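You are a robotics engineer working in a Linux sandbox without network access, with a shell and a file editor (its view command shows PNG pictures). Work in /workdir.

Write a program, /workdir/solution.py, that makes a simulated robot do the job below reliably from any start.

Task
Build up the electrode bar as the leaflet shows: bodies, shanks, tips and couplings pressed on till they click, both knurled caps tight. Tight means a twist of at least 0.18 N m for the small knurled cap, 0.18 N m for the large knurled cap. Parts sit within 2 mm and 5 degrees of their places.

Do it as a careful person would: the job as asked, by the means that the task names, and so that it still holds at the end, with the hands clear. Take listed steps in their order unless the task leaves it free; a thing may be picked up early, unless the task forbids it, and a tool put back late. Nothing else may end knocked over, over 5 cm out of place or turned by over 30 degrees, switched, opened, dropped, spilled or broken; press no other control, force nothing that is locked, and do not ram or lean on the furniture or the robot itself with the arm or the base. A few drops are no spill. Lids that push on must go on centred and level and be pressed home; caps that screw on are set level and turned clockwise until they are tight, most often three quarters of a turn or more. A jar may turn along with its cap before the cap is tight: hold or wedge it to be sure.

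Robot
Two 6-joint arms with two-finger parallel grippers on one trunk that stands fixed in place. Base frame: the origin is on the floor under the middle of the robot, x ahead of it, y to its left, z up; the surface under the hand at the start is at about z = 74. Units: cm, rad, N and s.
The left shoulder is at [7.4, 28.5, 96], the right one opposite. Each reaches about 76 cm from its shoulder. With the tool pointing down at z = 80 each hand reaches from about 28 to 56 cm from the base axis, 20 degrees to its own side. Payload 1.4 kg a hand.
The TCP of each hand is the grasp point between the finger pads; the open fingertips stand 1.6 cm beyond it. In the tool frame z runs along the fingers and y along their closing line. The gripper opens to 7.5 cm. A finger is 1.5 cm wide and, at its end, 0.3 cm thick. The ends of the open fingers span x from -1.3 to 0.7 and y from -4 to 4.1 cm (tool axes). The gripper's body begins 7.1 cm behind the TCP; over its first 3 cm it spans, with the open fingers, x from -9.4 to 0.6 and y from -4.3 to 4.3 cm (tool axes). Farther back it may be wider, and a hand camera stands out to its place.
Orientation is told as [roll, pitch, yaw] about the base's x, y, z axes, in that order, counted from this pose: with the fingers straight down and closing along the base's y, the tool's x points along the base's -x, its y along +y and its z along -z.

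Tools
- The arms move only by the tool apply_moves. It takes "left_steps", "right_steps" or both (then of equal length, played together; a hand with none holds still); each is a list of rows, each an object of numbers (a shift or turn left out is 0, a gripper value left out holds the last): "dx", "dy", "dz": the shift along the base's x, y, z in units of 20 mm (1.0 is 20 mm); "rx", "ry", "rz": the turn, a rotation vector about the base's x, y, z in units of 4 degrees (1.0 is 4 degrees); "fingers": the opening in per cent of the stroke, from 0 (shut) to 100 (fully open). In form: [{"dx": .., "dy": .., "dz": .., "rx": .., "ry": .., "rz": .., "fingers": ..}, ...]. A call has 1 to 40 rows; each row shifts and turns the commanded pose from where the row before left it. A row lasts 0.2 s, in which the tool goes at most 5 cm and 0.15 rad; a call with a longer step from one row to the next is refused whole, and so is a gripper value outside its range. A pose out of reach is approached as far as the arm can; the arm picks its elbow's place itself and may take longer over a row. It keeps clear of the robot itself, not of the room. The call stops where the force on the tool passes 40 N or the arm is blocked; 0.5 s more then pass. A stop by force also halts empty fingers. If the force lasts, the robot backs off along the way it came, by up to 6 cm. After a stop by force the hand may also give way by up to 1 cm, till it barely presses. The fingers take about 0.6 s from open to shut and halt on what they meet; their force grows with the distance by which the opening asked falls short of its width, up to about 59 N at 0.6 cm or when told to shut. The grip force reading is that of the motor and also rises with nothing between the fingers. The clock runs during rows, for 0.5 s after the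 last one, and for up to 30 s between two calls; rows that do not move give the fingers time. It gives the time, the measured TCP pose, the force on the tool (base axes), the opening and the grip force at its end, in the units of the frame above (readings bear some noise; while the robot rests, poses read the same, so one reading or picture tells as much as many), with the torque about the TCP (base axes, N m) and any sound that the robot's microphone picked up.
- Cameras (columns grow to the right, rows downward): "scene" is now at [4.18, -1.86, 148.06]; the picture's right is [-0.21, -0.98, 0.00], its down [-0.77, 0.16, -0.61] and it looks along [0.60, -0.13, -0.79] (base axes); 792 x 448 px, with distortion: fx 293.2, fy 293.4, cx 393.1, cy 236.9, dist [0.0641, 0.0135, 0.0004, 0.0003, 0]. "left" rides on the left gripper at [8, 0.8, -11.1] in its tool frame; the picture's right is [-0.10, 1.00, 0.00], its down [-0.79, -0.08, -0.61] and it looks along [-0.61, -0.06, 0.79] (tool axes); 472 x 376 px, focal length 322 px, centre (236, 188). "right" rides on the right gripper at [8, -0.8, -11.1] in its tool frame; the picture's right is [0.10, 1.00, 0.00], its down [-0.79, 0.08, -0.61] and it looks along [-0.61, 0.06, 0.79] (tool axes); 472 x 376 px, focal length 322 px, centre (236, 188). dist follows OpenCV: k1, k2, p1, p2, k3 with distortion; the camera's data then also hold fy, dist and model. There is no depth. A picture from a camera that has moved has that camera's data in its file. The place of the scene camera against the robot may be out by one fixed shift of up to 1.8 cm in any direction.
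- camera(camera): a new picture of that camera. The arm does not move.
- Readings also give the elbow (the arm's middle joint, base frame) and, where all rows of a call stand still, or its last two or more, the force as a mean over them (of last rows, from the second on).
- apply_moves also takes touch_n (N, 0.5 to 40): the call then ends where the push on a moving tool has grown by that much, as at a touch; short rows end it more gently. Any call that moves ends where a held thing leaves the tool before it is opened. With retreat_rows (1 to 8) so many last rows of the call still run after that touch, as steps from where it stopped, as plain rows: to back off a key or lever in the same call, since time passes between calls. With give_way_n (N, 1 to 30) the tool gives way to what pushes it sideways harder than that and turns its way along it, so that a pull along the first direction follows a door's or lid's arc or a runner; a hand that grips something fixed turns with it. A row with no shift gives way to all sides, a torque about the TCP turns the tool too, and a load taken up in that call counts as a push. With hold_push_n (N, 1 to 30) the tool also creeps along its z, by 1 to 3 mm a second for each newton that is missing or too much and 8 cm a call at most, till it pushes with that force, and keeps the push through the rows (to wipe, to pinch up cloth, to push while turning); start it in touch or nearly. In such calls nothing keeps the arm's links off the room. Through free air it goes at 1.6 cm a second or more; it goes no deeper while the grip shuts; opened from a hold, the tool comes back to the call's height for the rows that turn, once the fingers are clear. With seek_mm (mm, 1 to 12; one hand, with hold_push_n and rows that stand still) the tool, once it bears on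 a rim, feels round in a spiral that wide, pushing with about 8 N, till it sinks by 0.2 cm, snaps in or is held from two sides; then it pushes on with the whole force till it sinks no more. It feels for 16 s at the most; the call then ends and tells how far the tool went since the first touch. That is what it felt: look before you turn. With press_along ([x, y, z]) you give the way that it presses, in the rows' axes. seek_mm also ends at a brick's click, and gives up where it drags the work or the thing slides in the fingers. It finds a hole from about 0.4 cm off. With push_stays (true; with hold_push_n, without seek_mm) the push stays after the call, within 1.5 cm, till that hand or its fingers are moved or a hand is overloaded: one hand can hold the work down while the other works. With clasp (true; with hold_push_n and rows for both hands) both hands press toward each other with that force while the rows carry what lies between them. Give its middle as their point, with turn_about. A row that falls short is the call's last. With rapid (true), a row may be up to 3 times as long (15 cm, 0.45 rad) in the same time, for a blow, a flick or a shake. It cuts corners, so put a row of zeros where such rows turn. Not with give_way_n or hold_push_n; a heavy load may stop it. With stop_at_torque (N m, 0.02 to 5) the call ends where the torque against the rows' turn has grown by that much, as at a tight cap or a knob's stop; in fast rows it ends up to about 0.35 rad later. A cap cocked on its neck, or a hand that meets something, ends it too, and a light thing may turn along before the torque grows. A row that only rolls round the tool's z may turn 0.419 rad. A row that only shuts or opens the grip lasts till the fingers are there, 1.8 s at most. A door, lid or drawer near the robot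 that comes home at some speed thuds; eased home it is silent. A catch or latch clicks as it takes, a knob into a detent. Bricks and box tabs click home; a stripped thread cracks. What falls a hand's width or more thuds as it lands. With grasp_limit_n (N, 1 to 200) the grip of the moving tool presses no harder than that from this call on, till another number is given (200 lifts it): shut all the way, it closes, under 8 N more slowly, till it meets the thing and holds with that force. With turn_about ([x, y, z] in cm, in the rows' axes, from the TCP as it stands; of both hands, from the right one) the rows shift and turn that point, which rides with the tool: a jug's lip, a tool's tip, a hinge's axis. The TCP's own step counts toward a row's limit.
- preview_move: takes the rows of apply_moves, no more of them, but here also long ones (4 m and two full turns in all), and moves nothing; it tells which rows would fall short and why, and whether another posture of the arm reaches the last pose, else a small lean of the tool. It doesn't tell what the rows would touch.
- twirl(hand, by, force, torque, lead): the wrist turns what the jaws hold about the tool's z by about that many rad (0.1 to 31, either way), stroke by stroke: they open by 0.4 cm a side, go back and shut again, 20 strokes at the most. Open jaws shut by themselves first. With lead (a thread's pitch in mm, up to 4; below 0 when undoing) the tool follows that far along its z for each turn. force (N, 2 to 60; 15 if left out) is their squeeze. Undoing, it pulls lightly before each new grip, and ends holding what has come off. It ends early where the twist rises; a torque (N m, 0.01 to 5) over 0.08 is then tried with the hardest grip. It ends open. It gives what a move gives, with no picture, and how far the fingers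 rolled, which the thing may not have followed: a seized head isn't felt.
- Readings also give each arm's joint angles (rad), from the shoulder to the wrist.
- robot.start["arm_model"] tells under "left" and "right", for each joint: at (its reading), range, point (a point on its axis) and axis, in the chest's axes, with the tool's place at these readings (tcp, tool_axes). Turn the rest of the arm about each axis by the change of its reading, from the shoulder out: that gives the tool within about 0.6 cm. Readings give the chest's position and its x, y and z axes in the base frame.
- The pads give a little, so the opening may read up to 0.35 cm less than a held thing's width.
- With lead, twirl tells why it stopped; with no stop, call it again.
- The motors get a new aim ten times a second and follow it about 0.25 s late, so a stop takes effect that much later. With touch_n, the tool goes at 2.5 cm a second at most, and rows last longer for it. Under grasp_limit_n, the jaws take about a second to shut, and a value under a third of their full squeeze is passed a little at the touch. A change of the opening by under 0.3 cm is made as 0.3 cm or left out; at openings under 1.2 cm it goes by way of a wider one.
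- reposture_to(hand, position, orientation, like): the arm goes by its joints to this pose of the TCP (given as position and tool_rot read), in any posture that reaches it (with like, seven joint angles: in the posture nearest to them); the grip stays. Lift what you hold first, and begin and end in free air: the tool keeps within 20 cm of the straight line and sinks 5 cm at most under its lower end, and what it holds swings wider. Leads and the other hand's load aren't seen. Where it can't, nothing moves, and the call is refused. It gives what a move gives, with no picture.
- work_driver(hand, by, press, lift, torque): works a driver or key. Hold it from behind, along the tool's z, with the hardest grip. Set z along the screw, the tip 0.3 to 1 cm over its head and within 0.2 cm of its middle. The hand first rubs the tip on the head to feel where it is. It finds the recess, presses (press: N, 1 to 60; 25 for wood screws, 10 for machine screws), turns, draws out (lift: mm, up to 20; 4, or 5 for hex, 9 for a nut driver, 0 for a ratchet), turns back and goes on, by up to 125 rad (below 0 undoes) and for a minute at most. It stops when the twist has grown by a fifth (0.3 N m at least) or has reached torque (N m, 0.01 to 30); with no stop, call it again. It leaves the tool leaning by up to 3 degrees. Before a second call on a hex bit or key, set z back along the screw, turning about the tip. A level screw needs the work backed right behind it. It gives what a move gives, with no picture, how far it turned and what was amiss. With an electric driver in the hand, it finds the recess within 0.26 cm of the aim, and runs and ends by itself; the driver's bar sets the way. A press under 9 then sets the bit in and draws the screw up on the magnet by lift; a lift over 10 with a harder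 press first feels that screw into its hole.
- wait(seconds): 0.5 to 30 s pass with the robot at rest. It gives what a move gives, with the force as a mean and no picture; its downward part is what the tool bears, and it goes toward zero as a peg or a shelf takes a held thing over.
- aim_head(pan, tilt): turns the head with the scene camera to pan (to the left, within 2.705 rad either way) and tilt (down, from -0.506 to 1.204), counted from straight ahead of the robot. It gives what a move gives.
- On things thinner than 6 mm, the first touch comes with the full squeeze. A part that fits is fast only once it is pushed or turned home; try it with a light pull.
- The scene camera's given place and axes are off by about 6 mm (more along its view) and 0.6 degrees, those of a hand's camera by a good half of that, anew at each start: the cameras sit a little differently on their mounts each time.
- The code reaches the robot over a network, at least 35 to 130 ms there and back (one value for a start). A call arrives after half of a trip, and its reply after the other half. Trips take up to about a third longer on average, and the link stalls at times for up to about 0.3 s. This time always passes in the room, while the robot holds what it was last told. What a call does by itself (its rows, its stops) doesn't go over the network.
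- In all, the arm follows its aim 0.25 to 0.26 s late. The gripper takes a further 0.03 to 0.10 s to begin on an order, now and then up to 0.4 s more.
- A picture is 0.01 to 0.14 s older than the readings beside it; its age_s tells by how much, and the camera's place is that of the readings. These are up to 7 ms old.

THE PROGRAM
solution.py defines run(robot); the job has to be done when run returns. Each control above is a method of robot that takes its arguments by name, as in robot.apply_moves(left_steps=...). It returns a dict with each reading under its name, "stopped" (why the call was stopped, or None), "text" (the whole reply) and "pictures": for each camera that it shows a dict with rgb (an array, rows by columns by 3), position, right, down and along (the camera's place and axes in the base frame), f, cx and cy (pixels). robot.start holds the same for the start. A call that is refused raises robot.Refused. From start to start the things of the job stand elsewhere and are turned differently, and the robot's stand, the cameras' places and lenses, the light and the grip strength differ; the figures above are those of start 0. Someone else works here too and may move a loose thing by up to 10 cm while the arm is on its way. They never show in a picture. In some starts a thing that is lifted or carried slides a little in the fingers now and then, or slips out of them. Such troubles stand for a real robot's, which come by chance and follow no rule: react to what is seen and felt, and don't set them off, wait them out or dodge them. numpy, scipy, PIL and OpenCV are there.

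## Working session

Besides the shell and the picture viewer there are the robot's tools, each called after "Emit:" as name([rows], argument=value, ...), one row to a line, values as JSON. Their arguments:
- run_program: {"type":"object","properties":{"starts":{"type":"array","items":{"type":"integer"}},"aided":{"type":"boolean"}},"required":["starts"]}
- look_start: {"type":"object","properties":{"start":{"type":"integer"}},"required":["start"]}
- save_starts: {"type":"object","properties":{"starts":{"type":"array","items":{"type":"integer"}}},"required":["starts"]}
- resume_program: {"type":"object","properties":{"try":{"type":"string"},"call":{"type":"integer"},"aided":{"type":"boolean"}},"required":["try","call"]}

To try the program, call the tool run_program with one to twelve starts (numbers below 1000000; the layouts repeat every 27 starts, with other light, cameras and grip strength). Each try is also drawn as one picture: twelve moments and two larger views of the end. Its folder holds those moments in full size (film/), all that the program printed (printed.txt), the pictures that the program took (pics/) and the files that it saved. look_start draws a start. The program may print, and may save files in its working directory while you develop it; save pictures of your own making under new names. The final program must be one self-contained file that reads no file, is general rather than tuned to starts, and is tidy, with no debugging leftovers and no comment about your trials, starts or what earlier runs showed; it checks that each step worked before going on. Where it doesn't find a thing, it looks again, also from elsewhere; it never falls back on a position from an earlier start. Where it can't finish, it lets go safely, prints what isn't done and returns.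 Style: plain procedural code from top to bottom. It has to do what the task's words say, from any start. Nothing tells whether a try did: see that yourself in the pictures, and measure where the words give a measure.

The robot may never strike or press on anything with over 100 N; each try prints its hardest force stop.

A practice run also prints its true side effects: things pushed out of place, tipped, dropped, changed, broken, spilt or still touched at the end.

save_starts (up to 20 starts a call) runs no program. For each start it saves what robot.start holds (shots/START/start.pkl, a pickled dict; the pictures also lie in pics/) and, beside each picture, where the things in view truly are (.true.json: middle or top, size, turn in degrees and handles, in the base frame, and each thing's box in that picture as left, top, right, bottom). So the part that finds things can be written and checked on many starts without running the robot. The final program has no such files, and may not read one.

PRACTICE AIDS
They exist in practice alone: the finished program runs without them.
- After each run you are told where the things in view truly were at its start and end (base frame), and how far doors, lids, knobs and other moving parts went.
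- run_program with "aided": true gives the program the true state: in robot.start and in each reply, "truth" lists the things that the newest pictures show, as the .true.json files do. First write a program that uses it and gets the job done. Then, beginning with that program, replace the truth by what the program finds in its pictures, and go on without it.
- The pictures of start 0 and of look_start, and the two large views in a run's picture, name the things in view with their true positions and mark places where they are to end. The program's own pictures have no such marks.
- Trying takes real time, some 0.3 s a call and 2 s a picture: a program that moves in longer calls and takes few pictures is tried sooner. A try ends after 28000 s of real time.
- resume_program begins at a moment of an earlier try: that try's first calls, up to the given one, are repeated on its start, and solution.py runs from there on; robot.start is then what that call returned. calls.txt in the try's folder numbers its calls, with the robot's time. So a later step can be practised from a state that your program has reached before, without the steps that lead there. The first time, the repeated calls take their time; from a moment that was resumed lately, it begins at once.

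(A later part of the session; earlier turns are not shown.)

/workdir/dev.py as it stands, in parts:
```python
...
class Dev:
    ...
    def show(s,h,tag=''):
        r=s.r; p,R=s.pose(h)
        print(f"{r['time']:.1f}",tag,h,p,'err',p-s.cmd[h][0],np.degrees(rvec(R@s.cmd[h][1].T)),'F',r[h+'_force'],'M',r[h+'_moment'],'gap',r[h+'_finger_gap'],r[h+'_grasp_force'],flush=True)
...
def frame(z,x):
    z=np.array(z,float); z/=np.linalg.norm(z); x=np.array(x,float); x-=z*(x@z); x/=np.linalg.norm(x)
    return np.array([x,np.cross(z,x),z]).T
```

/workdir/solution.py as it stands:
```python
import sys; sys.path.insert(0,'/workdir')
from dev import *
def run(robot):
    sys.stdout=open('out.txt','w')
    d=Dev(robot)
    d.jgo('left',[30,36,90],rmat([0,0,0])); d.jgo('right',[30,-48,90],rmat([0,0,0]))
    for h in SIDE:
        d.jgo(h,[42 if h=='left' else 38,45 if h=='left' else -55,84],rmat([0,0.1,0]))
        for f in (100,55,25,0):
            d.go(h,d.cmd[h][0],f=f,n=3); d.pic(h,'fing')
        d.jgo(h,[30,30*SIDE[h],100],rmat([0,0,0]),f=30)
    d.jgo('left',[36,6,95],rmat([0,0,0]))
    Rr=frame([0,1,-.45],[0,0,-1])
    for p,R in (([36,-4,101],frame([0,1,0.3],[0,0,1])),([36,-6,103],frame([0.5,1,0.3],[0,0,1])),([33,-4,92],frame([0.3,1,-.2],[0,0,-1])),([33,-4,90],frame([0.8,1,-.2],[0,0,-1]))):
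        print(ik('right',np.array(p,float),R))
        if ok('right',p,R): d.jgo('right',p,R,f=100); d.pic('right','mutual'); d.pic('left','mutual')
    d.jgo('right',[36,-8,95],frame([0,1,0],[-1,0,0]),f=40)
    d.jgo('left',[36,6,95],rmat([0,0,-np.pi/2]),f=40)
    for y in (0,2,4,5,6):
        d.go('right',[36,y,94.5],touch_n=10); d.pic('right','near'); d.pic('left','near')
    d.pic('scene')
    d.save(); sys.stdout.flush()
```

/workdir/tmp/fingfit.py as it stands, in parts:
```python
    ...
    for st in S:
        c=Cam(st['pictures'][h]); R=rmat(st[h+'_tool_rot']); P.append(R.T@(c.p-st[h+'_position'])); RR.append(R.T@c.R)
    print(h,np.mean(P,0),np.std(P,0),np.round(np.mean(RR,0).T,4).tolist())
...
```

View /workdir/tmp/a.png

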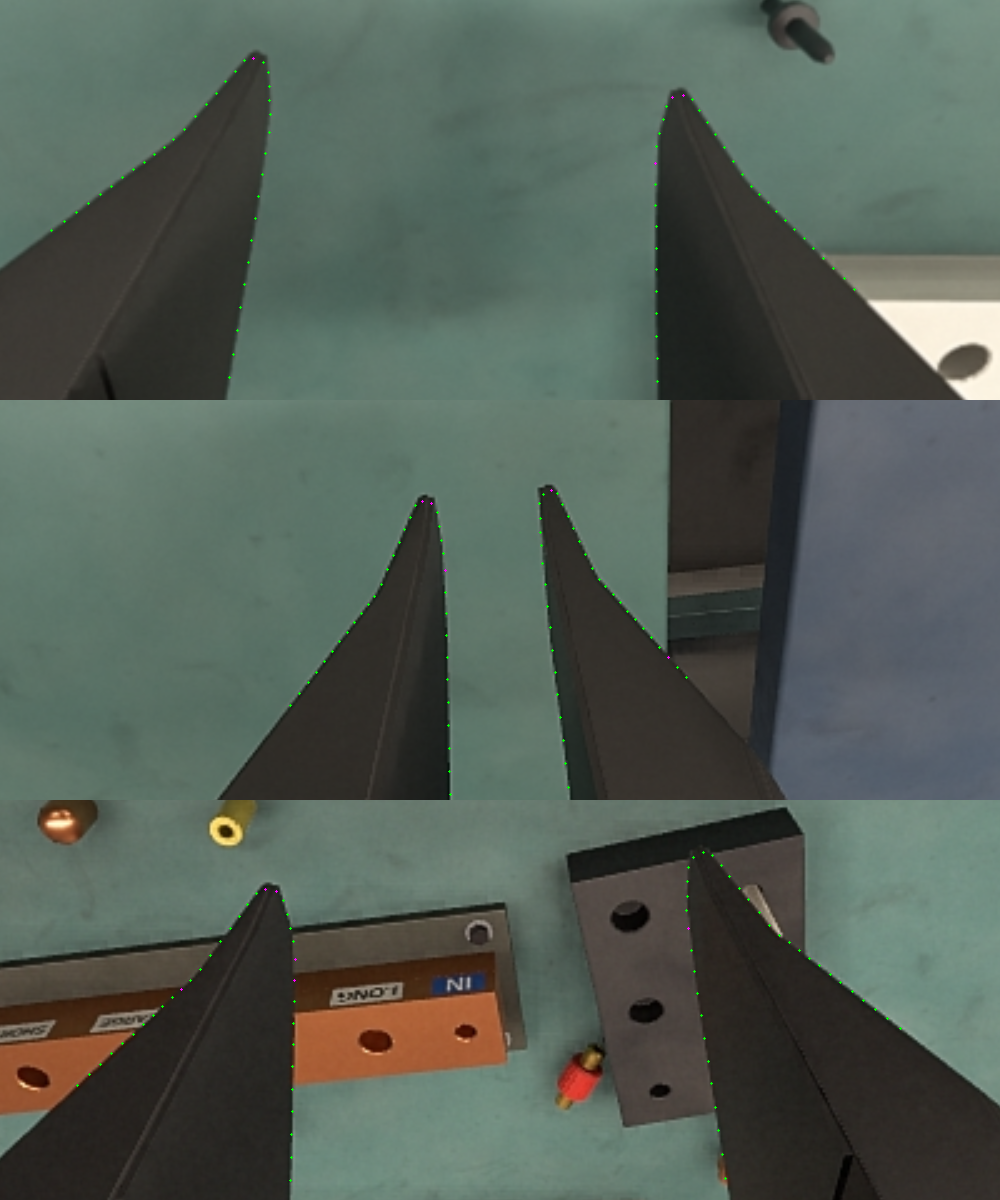

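```bash
cd /workdir
mkdir -p src; cat > src/p1_base.py <<'E'
"""Builds up the electrode bar: bodies, bushes, pins, caps, tubes, shanks, tips and couplings.

Lengths are in cm and angles in rad. A pose is a pair (position, rotation matrix) in the base frame.
"""
import cv2
import numpy as np
from scipy.spatial.transform import Rotation

# ---------------------------------------------------------------------------------------------- the robot

SIDE = {'left': 1.0, 'right': -1.0}
OTHER = {'left': 'right', 'right': 'left'}
UP = np.array([0.0, 0.0, 1.0])
TOOL_DOWN = np.diag([-1.0, 1.0, -1.0])
JOINT_LOW = np.array([-2.583, -1.535, 0.035, -1.535, 0.035, -2.059])
JOINT_HIGH = np.array([3.019, 2.059, 3.054, 1.535, 3.106, 2.059])
JOINT_PLAY = np.radians([0.13, 0.0, 0.0, 0.0, 0.06, 0.04])
UPPER_ARM, FOREARM, WRIST, FOREARM_BEND = 26.4, 25.22, 7.38, 0.2402
WRIST_TO_TCP = np.array([4.35, 0.0, 16.67])
STROKE = 7.5
TABLE = 74.0

WORLD = {}      # the robot, the bar, the furniture and the parts, as they are known now
ARM = {}        # for each hand: readings, command, calibration and what it holds


class Trouble(Exception):
    """A step didn't work; the caller may try it again."""


def unit(v):
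    return v / np.maximum(np.linalg.norm(v, axis=-1, keepdims=True), 1e-9)


def turn(v):
    return Rotation.from_rotvec(v).as_matrix()


def turn_vector(m):
    return Rotation.from_matrix(m).as_rotvec()


def about(axis, angle):
    """Rotation matrices about a coordinate axis, for one angle or an array of them."""
    angle = np.asarray(angle, float)
    i, j = (axis + 1) % 3, (axis + 2) % 3
    m = np.zeros(angle.shape + (3, 3))
    m[..., axis, axis] = 1
    m[..., i, i] = m[..., j, j] = np.cos(angle)
    m[..., j, i] = np.sin(angle)
    m[..., i, j] = -np.sin(angle)
    return m


def nearest_rotation(m):
    u, _, v = np.linalg.svd(m)
    return u @ v


def axis_frame(axis):
    """A rotation whose z is the given axis."""
    x = unit(np.cross(UP if abs(axis[2]) < 0.9 else [0, 1.0, 0], axis))
    return np.array([x, np.cross(axis, x), axis]).T


def angle_between(a, b):
    return np.arccos(np.clip(np.dot(a, b), -1, 1))


def tool_rotation(yaw, lean=0.0, roll=0.0):
    """Fingers down, turned by yaw, leaning away from the camera's side, then sideways."""
    return about(2, yaw) @ about(1, -np.asarray(lean)) @ about(0, roll) @ TOOL_DOWN


def chain(hand, q):
    """The tool's pose, and a point and the axis of each joint."""
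    s = SIDE[hand]
    plane = about(2, -s * q[0])
    base = np.array([6, 30 * s, 96.0])
    shoulder = base + 2 * plane[:, 0]
    elbow = shoulder + UPPER_ARM * (plane @ about(1, q[1]))[:, 2]
    wrist = elbow + FOREARM * (plane @ about(1, q[1] + q[2] - FOREARM_BEND))[:, 2]
    link = plane @ about(1, q[1] + q[2] + q[3])
    centre = wrist + WRIST * link[:, 2]
    rot = link @ about(0, -s * (q[4] - np.pi / 2)) @ about(2, -s * q[5])
    points = np.array([base, shoulder, elbow, wrist, centre, centre])
    axes = np.array([-s * UP, plane[:, 1], plane[:, 1], plane[:, 1], -s * link[:, 0], -s * rot[:, 2]])
    return centre + rot @ WRIST_TO_TCP, rot, points, axes


def forward(hand, q):
    return chain(hand, q)[:2]


def inverse(hand, pos, rot):
    """Joint angles for one pose or an array of poses, and the reach that is left."""
    s = SIDE[hand]
    d = pos - rot @ WRIST_TO_TCP - [6, 30 * s, 96.0]
    swing = np.arctan2(d[..., 1], d[..., 0])
    m = about(2, -swing) @ rot
    pitch = np.arctan2(m[..., 0, 2], m[..., 2, 2]) % (2 * np.pi)
    side = -np.arcsin(np.clip(m[..., 1, 2], -1, 1))
    m = about(0, -side) @ about(1, -pitch) @ m
    roll = np.arctan2(m[..., 1, 0], m[..., 0, 0])
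    x = np.hypot(d[..., 0], d[..., 1]) - 2 - WRIST * np.sin(pitch)
    z = d[..., 2] - WRIST * np.cos(pitch)
    span = np.hypot(x, z)
    bend = np.arccos(np.clip((span ** 2 - UPPER_ARM ** 2 - FOREARM ** 2) / (2 * UPPER_ARM * FOREARM), -1, 1))
    lift = np.arctan2(x, z) - np.arctan2(FOREARM * np.sin(bend), UPPER_ARM + FOREARM * np.cos(bend))
    elbow = bend + FOREARM_BEND
    q = np.stack(np.broadcast_arrays(-s * swing, lift, elbow, pitch - lift - elbow, np.pi / 2 - s * side, -s * roll), -1)
    return q, UPPER_ARM + FOREARM - span


def ease(hand, pos, rot):
    """How well the arm reaches a pose: below 0 not at all, from 1 on with room to spare."""
    q, spare = inverse(hand, pos, rot)
    room = np.minimum(q - JOINT_LOW, JOINT_HIGH - q) - np.abs(ARM[hand]['offset'])
    room[..., 4] -= 0.25
    room[..., 2] = np.minimum(room[..., 2], 2.85 - q[..., 2])
    return np.minimum((room.min(-1) - 0.04) / 0.2, (spare - 0.7) / 3.0)


# ---------------------------------------------------------------------------------------------- moving

def note(reply):
    """Keeps the readings of a reply."""
    for hand, arm in ARM.items():
        if hand + '_position' not in reply:
            continue
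        rot = Rotation.from_euler('xyz', reply[hand + '_tool_rot']).as_matrix() @ TOOL_DOWN
        arm['read'] = (np.array(reply[hand + '_position'], float), rot)
        q = inverse(hand, *arm['read'])[0]
        arm['slack'] = np.clip(arm['slack'] - (q - arm.get('q', q)), -JOINT_PLAY, JOINT_PLAY)
        arm['q'] = q
        arm['gap'] = reply[hand + '_finger_gap']
        arm['force'] = np.array(reply[hand + '_force'], float)
    return reply


def pose(hand):
    """Where the tool truly is."""
    arm = ARM[hand]
    return forward(hand, arm['q'] + arm['offset'] + arm['slack'])


def as_read(hand, pos, rot):
    """The reading at which the tool is truly at this pose."""
    return forward(hand, inverse(hand, pos, rot)[0] - ARM[hand]['offset'])


def rows_through(hand, poses, gap=None):
    """Rows that lead the command through these poses."""
    rows = []
    for pos, rot in poses:
        last_pos, last_rot = ARM[hand]['command']
        step = np.r_[(pos - last_pos) / 2, np.degrees(turn_vector(rot @ last_rot.T)) / 4]
        rows.append(dict(zip(('dx', 'dy', 'dz', 'rx', 'ry', 'rz'), step.tolist())))
        if gap is not None:
            rows[-1]['fingers'] = float(np.clip(100 * gap / STROKE, 0, 100))
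        ARM[hand]['command'] = (pos, rot)
    return rows


def play(paths, gap=None, **options):
    """Plays a path of commands for each hand named. After a stop the command is where the hand is."""
    count = max(len(path) for path in paths.values())
    for first in range(0, count, 40):
        steps = {hand + '_steps': rows_through(hand, (path + path[-1:] * count)[first:min(first + 40, count)], gap)
                 for hand, path in paths.items()}
        reply = note(WORLD['robot'].apply_moves(**steps, **options))
        if reply['stopped'] or 'out of reach' in reply['text'] or 'hold_push_n' in options:
            for hand in paths:
                ARM[hand]['command'] = ARM[hand]['read']
            break
    return reply


def straight(start, end, step=3.0):
    """The commands along a straight line."""
    spin = turn_vector(end[1] @ start[1].T)
    count = int(max(np.linalg.norm(end[0] - start[0]) / step, np.linalg.norm(spin) / 0.14)) + 1
    return [(start[0] + t * (end[0] - start[0]), turn(t * spin) @ start[1]) for t in np.arange(1, count + 1) / count]


def jointwise(hand, start, end):
    """The commands along an even movement of the joints."""
    q0, q1 = inverse(hand, *start)[0], inverse(hand, *end)[0]
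    fine = [forward(hand, q0 + t * (q1 - q0)) for t in np.linspace(0, 1, 9)]
    longest = max(max(np.linalg.norm(a[0] - b[0]) / 4.3, np.linalg.norm(turn_vector(a[1] @ b[1].T)) / 0.14)
                  for a, b in zip(fine, fine[1:]))
    count = int(8 * longest) + 1
    return [forward(hand, q0 + t * (q1 - q0)) for t in np.arange(1, count + 1) / count]


def corrected(hand, pos, rot):
    """The command that takes the tool to a pose nearby, allowing for how far it trails now."""
    now_pos, now_rot = pose(hand)
    want, here = as_read(hand, pos, rot), as_read(hand, now_pos, now_rot)
    command = ARM[hand]['command']
    return command[0] + want[0] - here[0], want[1] @ here[1].T @ command[1]


def move(hand, pos, rot, gap=None, step=3.0, **options):
    """Moves the tool straight to a pose nearby."""
    return play({hand: straight(ARM[hand]['command'], corrected(hand, pos, rot), step)}, gap, **options)


def set_gap(hand, gap, **options):
    return play({hand: [ARM[hand]['command']] * 2}, gap, **options)
E
cat > src/p2_cam.py <<'E'


# ---------------------------------------------------------------------------------------------- pictures

FINGER_OUTLINE = np.array([[-4.54, 0.175, -3.04], [-0.757, -0.02, 1.31], [0.33, 0.01, 1.63], [0.55, 0.28, 1.45],
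                           [0.62, 0.754, -1.208], [0.64, 1.733, -3.606]])


def nominal_mount(hand):
    """The pose of a hand's camera in its tool frame, by design."""
    s = SIDE[hand]
    axes = [[-0.0975 * s, 0.9952, 0], [-0.7872, -0.077 * s, -0.6118], [-0.6089, -0.0596 * s, 0.791]]
    return np.array([8.04, 0.79 * s, -11.03]), nearest_rotation(np.array(axes).T)


def make_view(name, picture):
    """A picture with its camera's pose and the state of the hands."""
    axes = nearest_rotation(np.array([picture['right'], picture['down'], picture['along']], float).T)
    view = dict(name=name, pos=np.array(picture['position'], float), rot=axes, f=picture['f'],
                centre=np.array([picture['cx'], picture['cy']]) - 0.5, dist=picture.get('dist'),
                image=cv2.GaussianBlur(picture['rgb'].astype(np.float32), (0, 0), 0.6),
                hands={hand: (arm['q'] + arm['slack'], arm['gap']) for hand, arm in ARM.items()})
    if name in ARM:
        mount_pos, mount_rot = nominal_mount(name)
        rot = axes @ mount_rot.T
        q = inverse(name, view['pos'] - rot @ mount_pos, rot)[0]
        view['hands'][name] = (q + ARM[name]['slack'], ARM[name]['gap'])
    place_view(view)
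    return view


def place_view(view):
    """Sets the hands' and the camera's poses by the present calibration."""
    view['tools'] = {hand: forward(hand, q + ARM[hand]['offset']) for hand, (q, _) in view['hands'].items()}
    if view['name'] in ARM:
        pos, rot = view['tools'][view['name']]
        mount_pos, mount_rot = ARM[view['name']]['mount']
        view['pos'], view['rot'] = pos + rot @ mount_pos, rot @ mount_rot


def photograph(name):
    return make_view(name, WORLD['robot'].camera(camera=name)['pictures'][name])


def project(view, points):
    local = (points - view['pos']) @ view['rot']
    flat = local[..., :2] / np.maximum(local[..., 2:], 0.5)
    if view['dist'] is not None:
        r2 = np.minimum((flat ** 2).sum(-1, keepdims=True), 4)
        flat = flat * (1 + view['dist'][0] * r2 + view['dist'][1] * r2 ** 2)
    return flat * view['f'] + view['centre']


def at_height(view, pixels, height):
    """The points at this height that the pixels show."""
    bent = flat = (np.asarray(pixels, float) - view['centre']) / view['f']
    for _ in range(0 if view['dist'] is None else 6):
        r2 = (flat ** 2).sum(-1, keepdims=True)
        flat = bent / (1 + view['dist'][0] * r2 + view['dist'][1] * r2 ** 2)
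    rays = np.concatenate([flat, np.ones(flat.shape[:-1] + (1,))], -1) @ view['rot'].T
    return view['pos'] + rays * ((height - view['pos'][2]) / np.minimum(rays[..., 2:], -0.02))


def sample(image, pixels):
    grid = pixels.reshape(len(pixels), -1, 2).astype(np.float32)
    values = cv2.remap(image, grid[..., 0], grid[..., 1], cv2.INTER_LINEAR, borderMode=cv2.BORDER_REPLICATE)
    return values.reshape(pixels.shape[:-1] + image.shape[2:])


def unmasked(mask, pixels):
    """Which pixels lie in the picture and off the mask."""
    inside = ((pixels > 2) & (pixels < np.array(mask.shape[::-1]) - 3)).all(-1)
    index = np.rint(pixels * inside[..., None]).astype(int)
    return inside & (mask[index[..., 1], index[..., 0]] == 0)


def paint(mask, view, pieces, value=1):
    """Fills the outlines of convex pieces, each given by its corners."""
    for piece in pieces:
        piece = piece[(piece - view['pos']) @ view['rot'][:, 2] > 1]
        if len(piece) > 2:
            corners = np.rint(np.clip(project(view, piece), -3000, 3000) * 8).astype(np.int32)
            cv2.fillConvexPoly(mask, cv2.convexHull(corners), value, shift=3)
    return mask


def grown(mask, pixels):
    return cv2.dilate(mask, cv2.getStructuringElement(cv2.MORPH_ELLIPSE, (2 * pixels + 1,) * 2))


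def box_corners(low, high):
    return np.array([[x, y, z] for x in (low[0], high[0]) for y in (low[1], high[1]) for z in (low[2], high[2])], float)


def hand_pieces(gap, with_camera):
    """The gripper as convex pieces in its tool frame."""
    tip = np.array([[0.45, 0, 1.6], [-0.65, 0, 1.6], [0.45, 0.3, 1.6], [-0.65, 0.3, 1.6]])
    knee = np.array([[0.62, 0, -1.2], [-3.1, 0, -1.2], [0.62, 0.76, -1.2], [-3.1, 0.76, -1.2]])
    root = np.array([[0.7, 0, -5.8], [-7.4, 0, -5.8], [0.7, 2.7, -5.8], [-7.4, 2.7, -5.8]])
    foot = box_corners((-9.4, 0, -9), (0.3, 2.7, -7.2))
    pieces = [(np.vstack(pair) + [0, gap / 2, 0]) * [1, s, 1]
              for pair in ((tip, knee), (knee, root), (root, foot)) for s in (1, -1)]
    pieces += [box_corners((-9.4, -5.2, -11), (0.3, 5.2, -7.2)), box_corners((-9.4, -3.3, -9), (0.9, 3.3, -6.5))]
    if with_camera:
        pieces += [box_corners((-7.6, -3.2, -27), (-1.1, 3.2, -11)), box_corners((-1, -1, -12), (8, 1, -10)),
                   box_corners((6, -2.8, -14.5), (11, 2.8, -9.5))]
    return pieces


def arm_mask(view, margin=2):
    """The pixels that show the robot."""
    mask = np.zeros(view['image'].shape[:2], np.uint8)
    for hand, (q, gap) in view['hands'].items():
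        pos, rot = view['tools'][hand]
        paint(mask, view, [pos + piece @ rot.T for piece in hand_pieces(gap, hand != view['name'])])
        if hand != view['name']:
            joints = chain(hand, q + ARM[hand]['offset'])[2]
            cube = box_corners((-4.5,) * 3, (4.5,) * 3)
            paint(mask, view, [np.vstack([a + cube, b + cube]) for a, b in zip(joints[1:4], joints[2:5])])
    return grown(mask, margin)


def edge_normals(view, points, along, outward):
    """Where edge points lie in the picture, and their outward normals there."""
    pixels = project(view, points)
    normals = unit((project(view, points + 0.01 * along) - pixels)[:, ::-1] * [1, -1])
    return pixels, normals * np.sign(((project(view, points + 0.01 * outward) - pixels) * normals).sum(1))[:, None]


def find_edges(image, pixels, normals, reach, polarity):
    """How far along each normal the best edge lies, and its strength. The colour must change by the polarity."""
    offsets = np.arange(-reach - 1, reach + 1.01, 0.5)
    line = pixels[:, None] + offsets[:, None] * normals[:, None]
    aside = (normals[:, ::-1] * [1, -1])[:, None]
    profile = (sample(image, line) + sample(image, line + aside) + sample(image, line - aside)) / 3
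    change, offsets = profile[:, 2:] - profile[:, :-2], offsets[1:-1]
    size = np.linalg.norm(change, axis=2) * ((change * polarity[:, None]).sum(2) >= 0)
    peaks = np.zeros_like(size)
    peaks[:, 1:-1] = size[:, 1:-1] * (size[:, 1:-1] >= size[:, 2:]) * (size[:, 1:-1] > size[:, :-2])
    best = np.argmax(np.minimum(peaks, 25) * np.exp(-(offsets / reach) ** 2), 1).clip(1, len(offsets) - 2)
    a, b, c = (size[np.arange(len(best)), best + i] for i in (-1, 0, 1))
    return offsets[best] + 0.25 * np.clip((a - c) / np.minimum(a - 2 * b + c, -1e-3), -1, 1), peaks[np.arange(len(best)), best]


def edge_slopes(view, points, normals, pivot):
    """How far edge points move along their normals as they are shifted, or turned about the pivot."""
    local = (points - view['pos']) @ view['rot']
    depth = local[:, 2:]
    slope = np.hstack([normals, -(normals * local[:, :2]).sum(1, keepdims=True) / depth]) * view['f'] / depth @ view['rot'].T
    return np.hstack([slope, np.cross(points - pivot, slope)])


def robust_step(slopes, shifts, strengths, reach, prior, so_far):
    """The change of the unknowns that suits most edges, its information matrix and the share of edges that agree."""
    step = np.zeros(slopes.shape[1])
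    trust = np.minimum(strengths / 12, 1) * (strengths > 3)
    for scale in np.maximum(np.array([0.5, 0.3, 0.15, 0.15]) * reach, 0.5):
        weights = 0.2 * trust / (1 + ((shifts - slopes @ step) / scale) ** 2) ** 2 / scale ** 2
        information = slopes.T @ (slopes * weights[:, None])
        step = np.linalg.solve(information + prior, slopes.T @ (weights * shifts) - prior @ so_far)
    return step, information, np.mean((np.abs(shifts - slopes @ step) < 0.9) & (strengths > 3))


def spread(*sigmas):
    return np.diag(1 / np.array(sigmas, float) ** 2)


def fit_mount(hand, views):
    """Finds how the camera sits on the hand, from where its pictures show the fingers."""
    counts = (14, 4, 2, 7, 12)
    line = np.vstack([a + (b - a) * (np.arange(n)[:, None] + 0.5) / n
                      for a, b, n in zip(FINGER_OUTLINE, FINGER_OUTLINE[1:], counts)])
    along = np.repeat(np.diff(FINGER_OUTLINE, axis=0), counts, axis=0)
    inner = np.arange(len(line)) < sum(counts[:2])
    nominal = nominal_mount(hand)

    def finger_edges(view, mount):
        gap = view['hands'][hand][1]
        seen = ~inner | (gap > 2.5)
        camera = dict(view, pos=mount[0], rot=mount[1])
        for s in (1, -1):
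            points = (line[seen] + [0, gap / 2, 0]) * [1, s, 1]
            pixels = project(camera, points)
            ahead = project(camera, points + 0.01 * along[seen] * [1, s, 1]) - pixels
            yield camera, points, pixels, unit(ahead[:, ::-1] * [s, -s])

    shifts = np.stack(np.meshgrid(*[np.arange(-0.9, 0.91, 0.1)] * 3), -1).reshape(-1, 3)
    score = -8 * (shifts ** 2).sum(1)
    for view in views:
        bright = np.log(view['image'].sum(2) + 20)
        for camera, points, _, normals in finger_edges(view, nominal):
            pixels = project(camera, points - shifts[:, None])
            score += np.clip(sample(bright, pixels + 2 * normals) - sample(bright, pixels - 2 * normals), -0.3, 0.3).sum(1)
    mount = (nominal[0] + shifts[np.argmax(score)], nominal[1])
    for reach in (4, 3, 2, 2):
        found = [(-edge_slopes(camera, points, normals, mount[0]),
                  *find_edges(view['image'], pixels, normals, reach, np.ones((len(points), 3))))
                 for view in views for camera, points, pixels, normals in finger_edges(view, mount)]
        so_far = np.r_[mount[0] - nominal[0], turn_vector(mount[1] @ nominal[1].T)]
        step, information, _ = robust_step(*map(np.concatenate, zip(*found)), reach, spread(.3, .3, .3, .004, .004, .004), so_far)
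        mount = (mount[0] + step[:3], turn(step[3:]) @ mount[1])
    ARM[hand]['mount'] = mount
    ARM[hand]['mount seen'] = (so_far + step, information + spread(.3, .3, .3, .004, .004, .004))


# ---------------------------------------------------------------------------------------------- the bar

BAR_HALF = np.array([2.4, 15.66])
BAR_TOP = 4.2
PLATE_HALF = np.array([4.83, 16.52])
PLATE_TOP = 0.8
HOLES = {'IN': (13.8, 0.5), 'LONG': (9.2, 0.81), 'SMALL': (3.2, 0.81),
         'LARGE': (-3.2, 0.81), 'SHORT': (-9.2, 0.81), 'OUT': (-13.8, 0.5)}


def bar_edge_table():
    """Points on the bar's edges, each with its direction, outward side, face and colour change."""
    rows = []

    def add(a, b, outward, face, polarity):
        a, b = np.array(a, float), np.array(b, float)
        count = max(2, round(np.linalg.norm(b - a) / 0.5))
        rows.extend((a + (b - a) * (i + 0.5) / count, unit(b - a), outward, face, polarity) for i in range(count))

    for half, z, on_top, polarity in ((BAR_HALF, BAR_TOP, True, (-1, 0, 0)), (BAR_HALF, PLATE_TOP, False, (-1, 0.5, 0.5)),
                                      (PLATE_HALF, PLATE_TOP, True, (0, 0, 0))):
        x, y = half
        for s in (1, -1):
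            add((s * x, -y, z), (s * x, y, z), (s, 0, 0), UP if on_top else (s, 0, 0), polarity)
            add((-x, s * y, z), (x, s * y, z), (0, s, 0), UP if on_top else (0, s, 0), polarity)
    for y, radius in HOLES.values():
        for angle in np.arange(16) * np.pi / 8:
            out = np.array([np.cos(angle), np.sin(angle), 0])
            rows.append(([0, y, BAR_TOP] + radius * out, np.cross(UP, out), out, UP, (0, 0, 0)))
        for s in (1, -1) if radius > 0.6 else ():
            x, z = -BAR_HALF[0], 3.24 + 0.69 * s
            add((x, y - 1.83, z), (x, y + 1.83, z), (0, 0, s), (-1, 0, 0), (0, -1, -1))
            add((x, y + 1.83 * s, 2.55), (x, y + 1.83 * s, 3.93), (0, s, 0), (-1, 0, 0), (0, -1, -1))
    return np.array([[np.array(v, float) for v in row] for row in rows]).transpose(1, 0, 2)


BAR_EDGES = bar_edge_table()


def hidden_by_box(points, eye, low, high):
    rays = np.where(np.abs(eye - points) < 1e-9, 1e-9, eye - points)
    a, b = (low - points) / rays, (high - points) / rays
    enter, leave = np.minimum(a, b).max(-1), np.maximum(a, b).min(-1)
    return (leave > enter) & (leave > 0) & (enter < 1)


def copper_evidence(view):
    """For each pixel, from -1 to 1: is it redder than the bench and the robot?"""
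    log = np.log(view['image'] + 8)
    return np.clip((log[..., 0] - log[..., 1] - 0.15) * 6, -1, 1)


def camera_on_bar(view):
    """The view with its camera's pose in the bar's frame."""
    pos, rot = WORLD['bar']
    return dict(view, pos=rot.T @ (view['pos'] - pos), rot=rot.T @ view['rot'])


def aim_at_bar(camera, mask):
    """Turns an uncalibrated camera till the bar's outline covers the copper in its picture."""
    copper = cv2.resize(copper_evidence(camera) * (mask == 0), None, fx=0.25, fy=0.25, interpolation=cv2.INTER_AREA)
    corners = box_corners((*-BAR_HALF, PLATE_TOP), (*BAR_HALF, BAR_TOP))
    turns = np.stack(np.meshgrid(np.arange(-9, 10), np.arange(-9, 10), np.arange(-8, 9, 2)), -1).reshape(-1, 3)
    rots = camera['rot'] @ turn(np.radians(turns))
    scores = -0.3 * (turns ** 2).sum(1)
    for i, rot in enumerate(rots):
        outline = cv2.convexHull((4 * (project(dict(camera, rot=rot), corners) - 1.5)).astype(np.int32))
        scores[i] += (copper * cv2.fillConvexPoly(np.zeros(copper.shape, np.uint8), outline, 1, shift=4)).sum()
    camera['rot'] = rots[np.argmax(scores)]


def fit_bar(camera, mask, reaches, prior):
    """Moves a camera, given in the bar's frame, till the bar's edges fit. Gives the agreement and the information."""
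    points, along, outward, faces, polarity = BAR_EDGES
    start = camera['pos'], camera['rot']
    for reach in reaches:
        pixels, normals = edge_normals(camera, points, along, outward)
        seen = (unit(camera['pos'] - points) * faces).sum(1) > 0.2
        seen &= ~hidden_by_box(points, camera['pos'], np.r_[0.02 - BAR_HALF, 0], np.r_[BAR_HALF, BAR_TOP] - 0.02)
        seen &= unmasked(mask, pixels) & ((points - camera['pos']) @ camera['rot'][:, 2] > 3)
        if seen.sum() < 30:
            return 0.0, None
        shifts, strengths = find_edges(camera['image'], pixels[seen], normals[seen], reach, polarity[seen])
        so_far = np.r_[camera['pos'] - start[0], turn_vector(camera['rot'] @ start[1].T)]
        slopes = -edge_slopes(camera, points[seen], normals[seen], camera['pos'])
        step, information, agreement = robust_step(slopes, shifts, strengths, reach, prior, so_far)
        camera['pos'], camera['rot'] = camera['pos'] + step[:3], turn(step[3:]) @ camera['rot']
    return agreement, information


def top_view(view, channel, height, cell):
    """A channel of the picture laid out as a map of the bench at this height, and the place of each cell."""
    x, y = np.meshgrid(np.arange(22, 100, cell), np.arange(-80, 65, cell), indexing='ij')
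    places = np.stack([x, y, np.full(x.shape, float(height))], -1)
    pixels = project(view, places)
    return sample(channel.astype(np.float32), pixels) * unmasked(arm_mask(view), pixels), places


def best_rectangle(evidence, places, half, yaws):
    """The middle and the yaw of the rectangle that covers most evidence on a map, and the share that it covers."""
    cell = places[1, 0, 0] - places[0, 0, 0]
    reach = int(np.hypot(*half) / cell) + 1
    grid = np.stack(np.meshgrid(*[np.arange(-reach, reach + 1) * cell] * 2, indexing='ij'), -1)
    best = (-np.inf,)
    for yaw in yaws:
        kernel = (np.abs(grid @ about(2, yaw)[:2, :2]) < half).all(-1).astype(np.float32)
        cover = cv2.filter2D(evidence.astype(np.float32), -1, kernel / kernel.sum(), borderType=cv2.BORDER_CONSTANT)
        index = np.unravel_index(np.argmax(cover), cover.shape)
        best = max(best, (cover[index], yaw, tuple(places[index][:2])))
    return np.array(best[2]), best[1], best[0]


def find_bar(view):
    """Finds the bar in a picture from the head."""
    evidence, places = top_view(view, copper_evidence(view), TABLE + BAR_TOP - 1, 0.4)
    middle, yaw, share = best_rectangle(evidence, places, BAR_HALF, np.radians(np.arange(-60, 61, 2)))
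    if share < 0.5:
        raise Trouble("the bar isn't in view")
    WORLD['bar'] = (np.r_[middle, TABLE], about(2, yaw))


def calibrate():
    """Fits the bar's pose, the joints' offsets and the cameras' mounts to all sightings of the bar."""
    hands = list(ARM)
    for _ in range(3):
        bar_pos, bar_rot = WORLD['bar']
        matrix, vector = np.zeros((28, 28)), np.zeros(28)
        matrix[:4, :4] = spread(3, 3, 0.2, 0.1)
        vector[2] = (TABLE - bar_pos[2]) * matrix[2, 2]
        for i, hand in enumerate(hands):
            arm, nominal, first = ARM[hand], nominal_mount(hand), 4 + 12 * i
            joints, mount = slice(first, first + 6), slice(first + 6, first + 12)
            seen, information = arm['mount seen']
            matrix[joints, joints] = spread(0.04, 0.015, 0.02, 0.05, 0.05, 0.05)
            vector[joints] = -matrix[joints, joints] @ arm['offset']
            matrix[mount, mount] = information
            vector[mount] = information @ (seen - np.r_[arm['mount'][0] - nominal[0], turn_vector(arm['mount'][1] @ nominal[1].T)])
            for q, camera_pos, camera_rot, covariance in arm['sightings']:
                pos, rot, points, axes = chain(hand, q + arm['offset'])
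                eye = pos + rot @ arm['mount'][0]
                measured = bar_pos + bar_rot @ camera_pos
                error = np.r_[measured - eye, turn_vector(bar_rot @ camera_rot @ (rot @ arm['mount'][1]).T)]
                slopes = np.zeros((6, 28))
                slopes[:3, :3] = -np.eye(3)
                slopes[:, 3] = -np.r_[np.cross(UP, measured - bar_pos), UP]
                slopes[:, joints] = np.hstack([np.cross(axes, eye - points), axes]).T
                slopes[:, mount] = np.kron(np.eye(2), rot)
                both = np.kron(np.eye(2), bar_rot)
                weight = np.linalg.inv(both @ covariance @ both.T + np.diag([0.06 ** 2] * 3 + [0.0025 ** 2] * 3))
                weight /= 1 + (error @ weight @ error / 20 if arm['calibrated'] else 0)
                matrix += slopes.T @ weight @ slopes
                vector += slopes.T @ weight @ error
        step = np.linalg.solve(matrix, vector)
        WORLD['bar'] = (bar_pos + step[:3], about(2, step[3]) @ bar_rot)
        for hand, change in zip(hands, step[4:].reshape(2, 12)):
            arm = ARM[hand]
            arm['offset'] = arm['offset'] + change[:6]
            arm['mount'] = (arm['mount'][0] + change[6:9], turn(change[9:]) @ arm['mount'][1])


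def sight_bar(view, mask):
    """Measures a hand camera's pose against the bar and keeps the sighting. Gives that camera, or None."""
    arm = ARM[view['name']]
    camera = camera_on_bar(view)
    if arm['calibrated']:
        agreement, information = fit_bar(camera, mask, (8, 5, 3, 2, 2), spread(.5, .5, .5, .02, .02, .02))
    else:
        aim_at_bar(camera, mask)
        agreement, information = fit_bar(camera, mask, (12, 10, 8, 6, 4, 3, 2, 2), spread(1.5, 1.5, 1.5, .1, .1, .1))
    if agreement < 0.68:
        return None
    covariance = np.linalg.inv(information + spread(2, 2, 2, .2, .2, .2))
    arm['sightings'].append((view['hands'][view['name']][0], camera['pos'], camera['rot'], covariance))
    return camera
E
cat > dev_survey.py <<'E'


def viewpoint(hand, target, distance, direction):
    yaw, lean, roll = [a.ravel() for a in np.meshgrid(np.radians(np.arange(-150, 151, 10)), np.radians(np.arange(-20, 51, 5)), np.radians([-20, -10, 0, 10, 20]))]
    rots = tool_rotation(yaw, lean, roll)
    rays = rots @ unit(np.array([-0.38, 0, 0.92]))
    places = target - distance * rays - rots @ nominal_mount(hand)[0]
    cost = np.arccos(np.clip(rays @ unit(np.array(direction, float)), -1, 1)) + 0.3 * np.abs(roll) + 0.2 * np.abs(lean) + 0.03*np.abs(yaw)
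    cost += 100 * (ease(hand, places, rots) < 0.3) + 100 * (places[:, 2] < 90) + 100 * (places[:, 0] > 54)+ 100 * (places[:, 0] < 22)
    i = np.argmin(cost)
    return (places[i], rots[i]) if cost[i] < 50 else None

def swing(hand, pos, rot, gap=None):
    return play({hand: jointwise(hand, ARM[hand]['command'], as_read(hand, pos, rot))}, gap)

def begin(robot):
    WORLD['robot'] = robot
    for hand in SIDE:
        ARM[hand] = dict(offset=np.zeros(6), slack=np.zeros(6), mount=nominal_mount(hand), sightings=[], calibrated=False, held=None)
    note(robot.start)
    for hand in SIDE:
        ARM[hand]['command'] = ARM[hand]['read']
        fit_mount(hand, [make_view(hand, robot.start['pictures'][hand])])
def park(hand): return np.array([20, 48 * SIDE[hand], 100.]), tool_rotation(0.5 * SIDE[hand])
def main(robot):
    begin(robot)
    play({h: jointwise(h, ARM[h]['command'], park(h)) for h in SIDE})
    note(robot.aim_head(pan=-0.1, tilt=0.98))
    scene = photograph('scene'); find_bar(scene); print('bar', WORLD['bar'][0], turn_vector(WORLD['bar'][1]))
    for hand in ('right', 'left'):
        s = SIDE[hand]; views = []
        for y, dist, d, gap in ((5 * s, 30, (.45, 0, -.9), 7.5), (7 * s, 27, (.3, -.6 * s, -.8), 0), (8 * s, 26, (.35, .5 * s, -.8), 0), (2 * s, 26, (.8, -.3 * s, -.6), 3.5)):
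            bp, br = WORLD['bar']
            v = viewpoint(hand, bp + br @ [0, y, 3], dist, d)
            if v is None: print('no view'); continue
            swing(hand, *v, gap); set_gap(hand, gap); view = photograph(hand); views.append(view)
            cam = sight_bar(view, arm_mask(view, 6)); calibrate()
            print(hand, cam is not None, np.degrees(ARM[hand]['offset']), WORLD['bar'][0])
        fit_mount(hand, views); ARM[hand]['calibrated'] = True; calibrate()
        for x, y in ((36, 12), (36, 42), (58, 45), (64, 18)):
            v = viewpoint(hand, np.array([x, -7 + y * s, 75.]), 36, (.2, 0, -1))
            if v is None: print('no view'); continue
            swing(hand, *v, 0); photograph(hand)
        swing(hand, *park(hand))
    for h in SIDE: print(h, np.degrees(ARM[h]['offset']), ARM[h]['mount'][0])
    print('bar', WORLD['bar'][0], np.degrees(turn_vector(WORLD['bar'][1])))
E
cat > harness.py <<'E'


def run(robot):
    import sys, pickle, time, traceback
    np.set_printoptions(precision=2, suppress=True, linewidth=200)
    real = sys.stdout; sys.stdout = open('out.txt', 'w', buffering=1); t0 = time.time()
    f = open('log.pkl', 'wb'); pickle.dump(('start', {}, robot.start), f)
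    class Proxy:
        Refused = robot.Refused; start = robot.start; n = 0; truth = robot.start.get('truth'); t = 0
        def __getattr__(s, name):
            def g(**k):
                r = getattr(robot, name)(**k); s.n += 1
                pickle.dump((name, k, r), f); f.flush()
                if r.get('truth'): s.truth = r['truth']
                s.t = r.get('time', s.t)
                ex = [l for l in r['text'].split('\n') if not l.startswith(('time', 'left_', 'right_', 'chest', 'head', 'left joints', 'right joints', 'taken'))]
                if ex: print(f'   !! #{s.n} t={s.t}', name, {a: b for a, b in k.items() if 'steps' not in a}, ex)
                return r
            return g
    try:
        main(Proxy())
    except Exception:
        print(traceback.format_exc()); print('CRASH', file=real)
    print('real', round(time.time() - t0), 'cpu', round(time.process_time())); sys.stdout = real
E
cat > build.sh <<'E'
#!/bin/bash
# build.sh [devfile]: with a devfile, the dev harness is appended
cd /workdir
if [ -n "$1" ]; then cat src/p*.py | sed 's/^def run(robot)/def main(robot)/' > solution.py; [ "$1" != - ] && cat "$@" >> solution.py; cat harness.py >> solution.py; else cat src/p*.py > solution.py; fi
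python3 -c "import ast;ast.parse(open('solution.py').read())" && wc -l solution.py
E
chmod +x build.sh; ./build.sh dev_survey.py
```

```text
659 solution.py
```

Emit:
run_program(starts=[1,2], aided=true)

```text
start 1: the program ran to its end; ended at 67 s after 45 calls; force stops 0; side effects: none; picture: runs/008_start1/film.png
truly, at the start (base frame, cm): long water tube middle [44.2, 20.0, 78.5], turned -82.0 degrees; short water tube middle [50.1, 20.9, 77.5], turned -82.0 degrees; small insulating bush middle [33.6, 13.2, 75.4], turned 108.0 degrees; small ceramic pin middle [40.8, -41.1, 76.1], turned -112.0 degrees; large insulating bush middle [57.5, -0.9, 75.4], turned -105.0 degrees; large ceramic pin middle [42.3, -48.1, 76.1], turned -52.0 degrees; long copper shank middle [42.5, 10.1, 75.1], turned -36.0 degrees; domed welding tip middle [70.0, 11.4, 75.1], turned 151.0 degrees; short copper shank middle [52.4, 28.4, 75.1], turned -18.0 degrees; domed welding tip middle [32.8, 6.7, 75.1], turned -144.0 degrees; small knurled cap middle [35.3, -28.3, 75.4], turned 118.0 degrees; large electrode body middle [58.9, -25.3, 75.7], turned -128.0 degrees; large knurled cap middle [42.3, -30.9, 75.4], turned -171.0 degrees; blue water coupling middle [32.7, -1.3, 75.0], turned -33.0 degrees; red water coupling middle [39.8, 4.5, 75.0], turned -177.0 degrees; black shank holder middle [50.5, 18.1, 75.4], turned -82.0 degrees
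truly, at the end (base frame, cm): long water tube middle [44.2, 20.0, 78.5], turned -82.0 degrees; short water tube middle [50.1, 20.9, 77.5], turned -82.0 degrees; small insulating bush middle [33.6, 13.2, 75.4], turned 108.0 degrees; small ceramic pin middle [40.8, -41.1, 76.1], turned -112.0 degrees; large insulating bush middle [57.5, -0.9, 75.4], turned -105.0 degrees; large ceramic pin middle [42.3, -48.1, 76.1], turned -52.0 degrees; long copper shank middle [42.5, 10.1, 75.1], turned -36.0 degrees; domed welding tip middle [70.0, 11.4, 75.1], turned 151.0 degrees; short copper shank middle [52.4, 28.4, 75.1], turned -18.0 degrees; domed welding tip middle [32.8, 6.7, 75.1], turned -144.0 degrees; small electrode body middle [64.8, -40.3, 75.3], turned -109.0 degrees; small knurled cap middle [35.3, -28.3, 75.4], turned 118.0 degrees; large electrode body middle [58.9, -25.3, 75.7], turned -128.0 degrees; large knurled cap middle [42.3, -30.9, 75.4], turned -171.0 degrees; blue water coupling middle [32.7, -1.3, 75.0], turned -33.0 degrees; red water coupling middle [39.8, 4.5, 75.0], turned -177.0 degrees

start 2: the program ran to its end; ended at 62 s after 42 calls; force stops 0; side effects: none; picture: runs/008_start2/film.png
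truly, at the start (base frame, cm): long water tube middle [48.1, 16.2, 78.5], turned -92.0 degrees; short water tube middle [54.1, 16.0, 77.5], turned -92.0 degrees; small insulating bush middle [56.8, 3.5, 75.4], turned -40.0 degrees; small ceramic pin middle [39.1, -18.4, 76.1], turned -145.0 degrees; large insulating bush middle [37.7, -4.8, 75.4], turned 48.0 degrees; long copper shank middle [56.7, -4.0, 75.1], turned 29.0 degrees; domed welding tip middle [53.8, 23.3, 75.1], turned -149.0 degrees; short copper shank middle [61.7, -17.3, 75.1], turned 27.0 degrees; domed welding tip middle [39.3, 7.6, 75.1], turned -15.0 degrees; small knurled cap middle [49.6, -53.6, 75.4], turned -73.0 degrees; large electrode body middle [31.0, -25.2, 75.7], turned 18.0 degrees; large knurled cap middle [56.7, -19.5, 75.4], turned -57.0 degrees; blue water coupling middle [38.4, 19.5, 75.0], turned 23.0 degrees; red water coupling middle [50.7, 7.0, 75.0], turned 89.0 degrees; white stem holder middle [54.0, -39.0, 75.3], turned -90.0 degrees; black shank holder middle [54.0, 13.2, 75.4], turned -92.0 degrees
truly, at the end (base frame, cm): long water tube middle [48.1, 16.2, 78.5], turned -92.0 degrees; short water tube middle [54.1, 16.0, 77.5], turned -92.0 degrees; small insulating bush middle [56.8, 3.5, 75.4], turned -40.0 degrees; small ceramic pin middle [39.1, -18.4, 76.1], turned -145.0 degrees; large insulating bush middle [37.7, -4.8, 75.4], turned 48.0 degrees; large ceramic pin middle [61.9, -30.7, 76.1], turned -117.0 degrees; long copper shank middle [56.7, -4.0, 75.1], turned 29.0 degrees; domed welding tip middle [53.8, 23.3, 75.1], turned -149.0 degrees; short copper shank middle [61.7, -17.3, 75.1], turned 27.0 degrees; domed welding tip middle [39.3, 7.6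, 75.1], turned -15.0 degrees; small electrode body middle [55.3, -26.6, 75.3], turned 131.0 degrees; small knurled cap middle [49.6, -53.6, 75.4], turned -73.0 degrees; large electrode body middle [31.0, -25.2, 75.7], turned 18.0 degrees; large knurled cap middle [56.7, -19.5, 75.4], turned -57.0 degrees; blue water coupling middle [38.4, 19.5, 75.0], turned 23.0 degrees; red water coupling middle [50.7, 7.0, 75.0], turned 89.0 degrees
```

```bash
cd /workdir; cat runs/008*/out.txt | cut -c1-250
```

```text
bar [ 48.8 -10.4  74. ] [ 0.    0.   -0.03]
right True [-0.01 -0.2  -0.33 -1.77  0.86 -0.02] [ 48.95 -11.45  74.  ]
right True [-0.25 -0.05 -0.37 -2.35  0.79 -0.81] [ 49.24 -11.37  73.99]
right True [-0.27 -0.26  0.03 -2.68  0.99  0.8 ] [ 49.32 -11.42  73.97]
right True [-0.42 -0.27  0.05 -2.67  1.1   0.81] [ 49.36 -11.56  73.97]
left True [-1.72  0.21  0.25  3.04  0.09 -1.28] [48.35 -9.47 73.98]
left True [-1.92  0.6   0.06  2.66 -0.09 -1.91] [48.47 -9.63 73.96]
left True [-2.14  0.47  0.02  2.9  -0.46 -1.92] [48.42 -9.55 73.97]
left True [-2.06  0.44 -0.09  3.01 -0.33 -1.91] [48.44 -9.59 73.99]
left [-2.    0.23 -0.01  3.21 -0.24 -1.88] [  8.12   0.82 -10.7 ]
right [ 2.25 -0.35  0.19 -2.73  1.07  0.71] [  7.88  -0.73 -11.07]
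bar [48.41 -9.55 73.98] [0.   0.   2.22]
real 52 cpu 2
bar [ 48.4 -10.4  74. ] [ 0.    0.   -0.03]
right True [-0.03  0.02  0.08  0.96  0.59 -0.05] [ 47.64 -11.2   74.  ]
right True [-0.02  0.02  0.06  0.93  0.54 -1.54] [ 47.54 -11.17  74.  ]
right True [-0.06  0.01  0.15  0.73  0.7  -0.04] [ 47.7  -11.16  73.97]
right True [-0.1  -0.08  0.3   0.74  0.74 -0.07] [ 47.63 -11.22  73.96]
left False [0. 0. 0. 0. 0. 0.] [ 47.64 -11.21  73.97]
left True [1.83 0.55 0.41 0.   3.02 2.6 ] [ 47.3  -10.36  73.98]
left True [ 0.9   0.46  0.81 -0.43  2.5   0.22] [ 47.69 -10.79  73.81]
no view
left [0.97 0.27 0.48 0.07 2.61 0.58] [  8.08   0.99 -10.67]
right [ 0.02 -0.05  0.28  0.68  0.72  0.36] [  8.03  -0.82 -11.02]
bar [ 47.68 -11.1   73.92] [ 0.    0.   -0.18]
real 49 cpu 2
```

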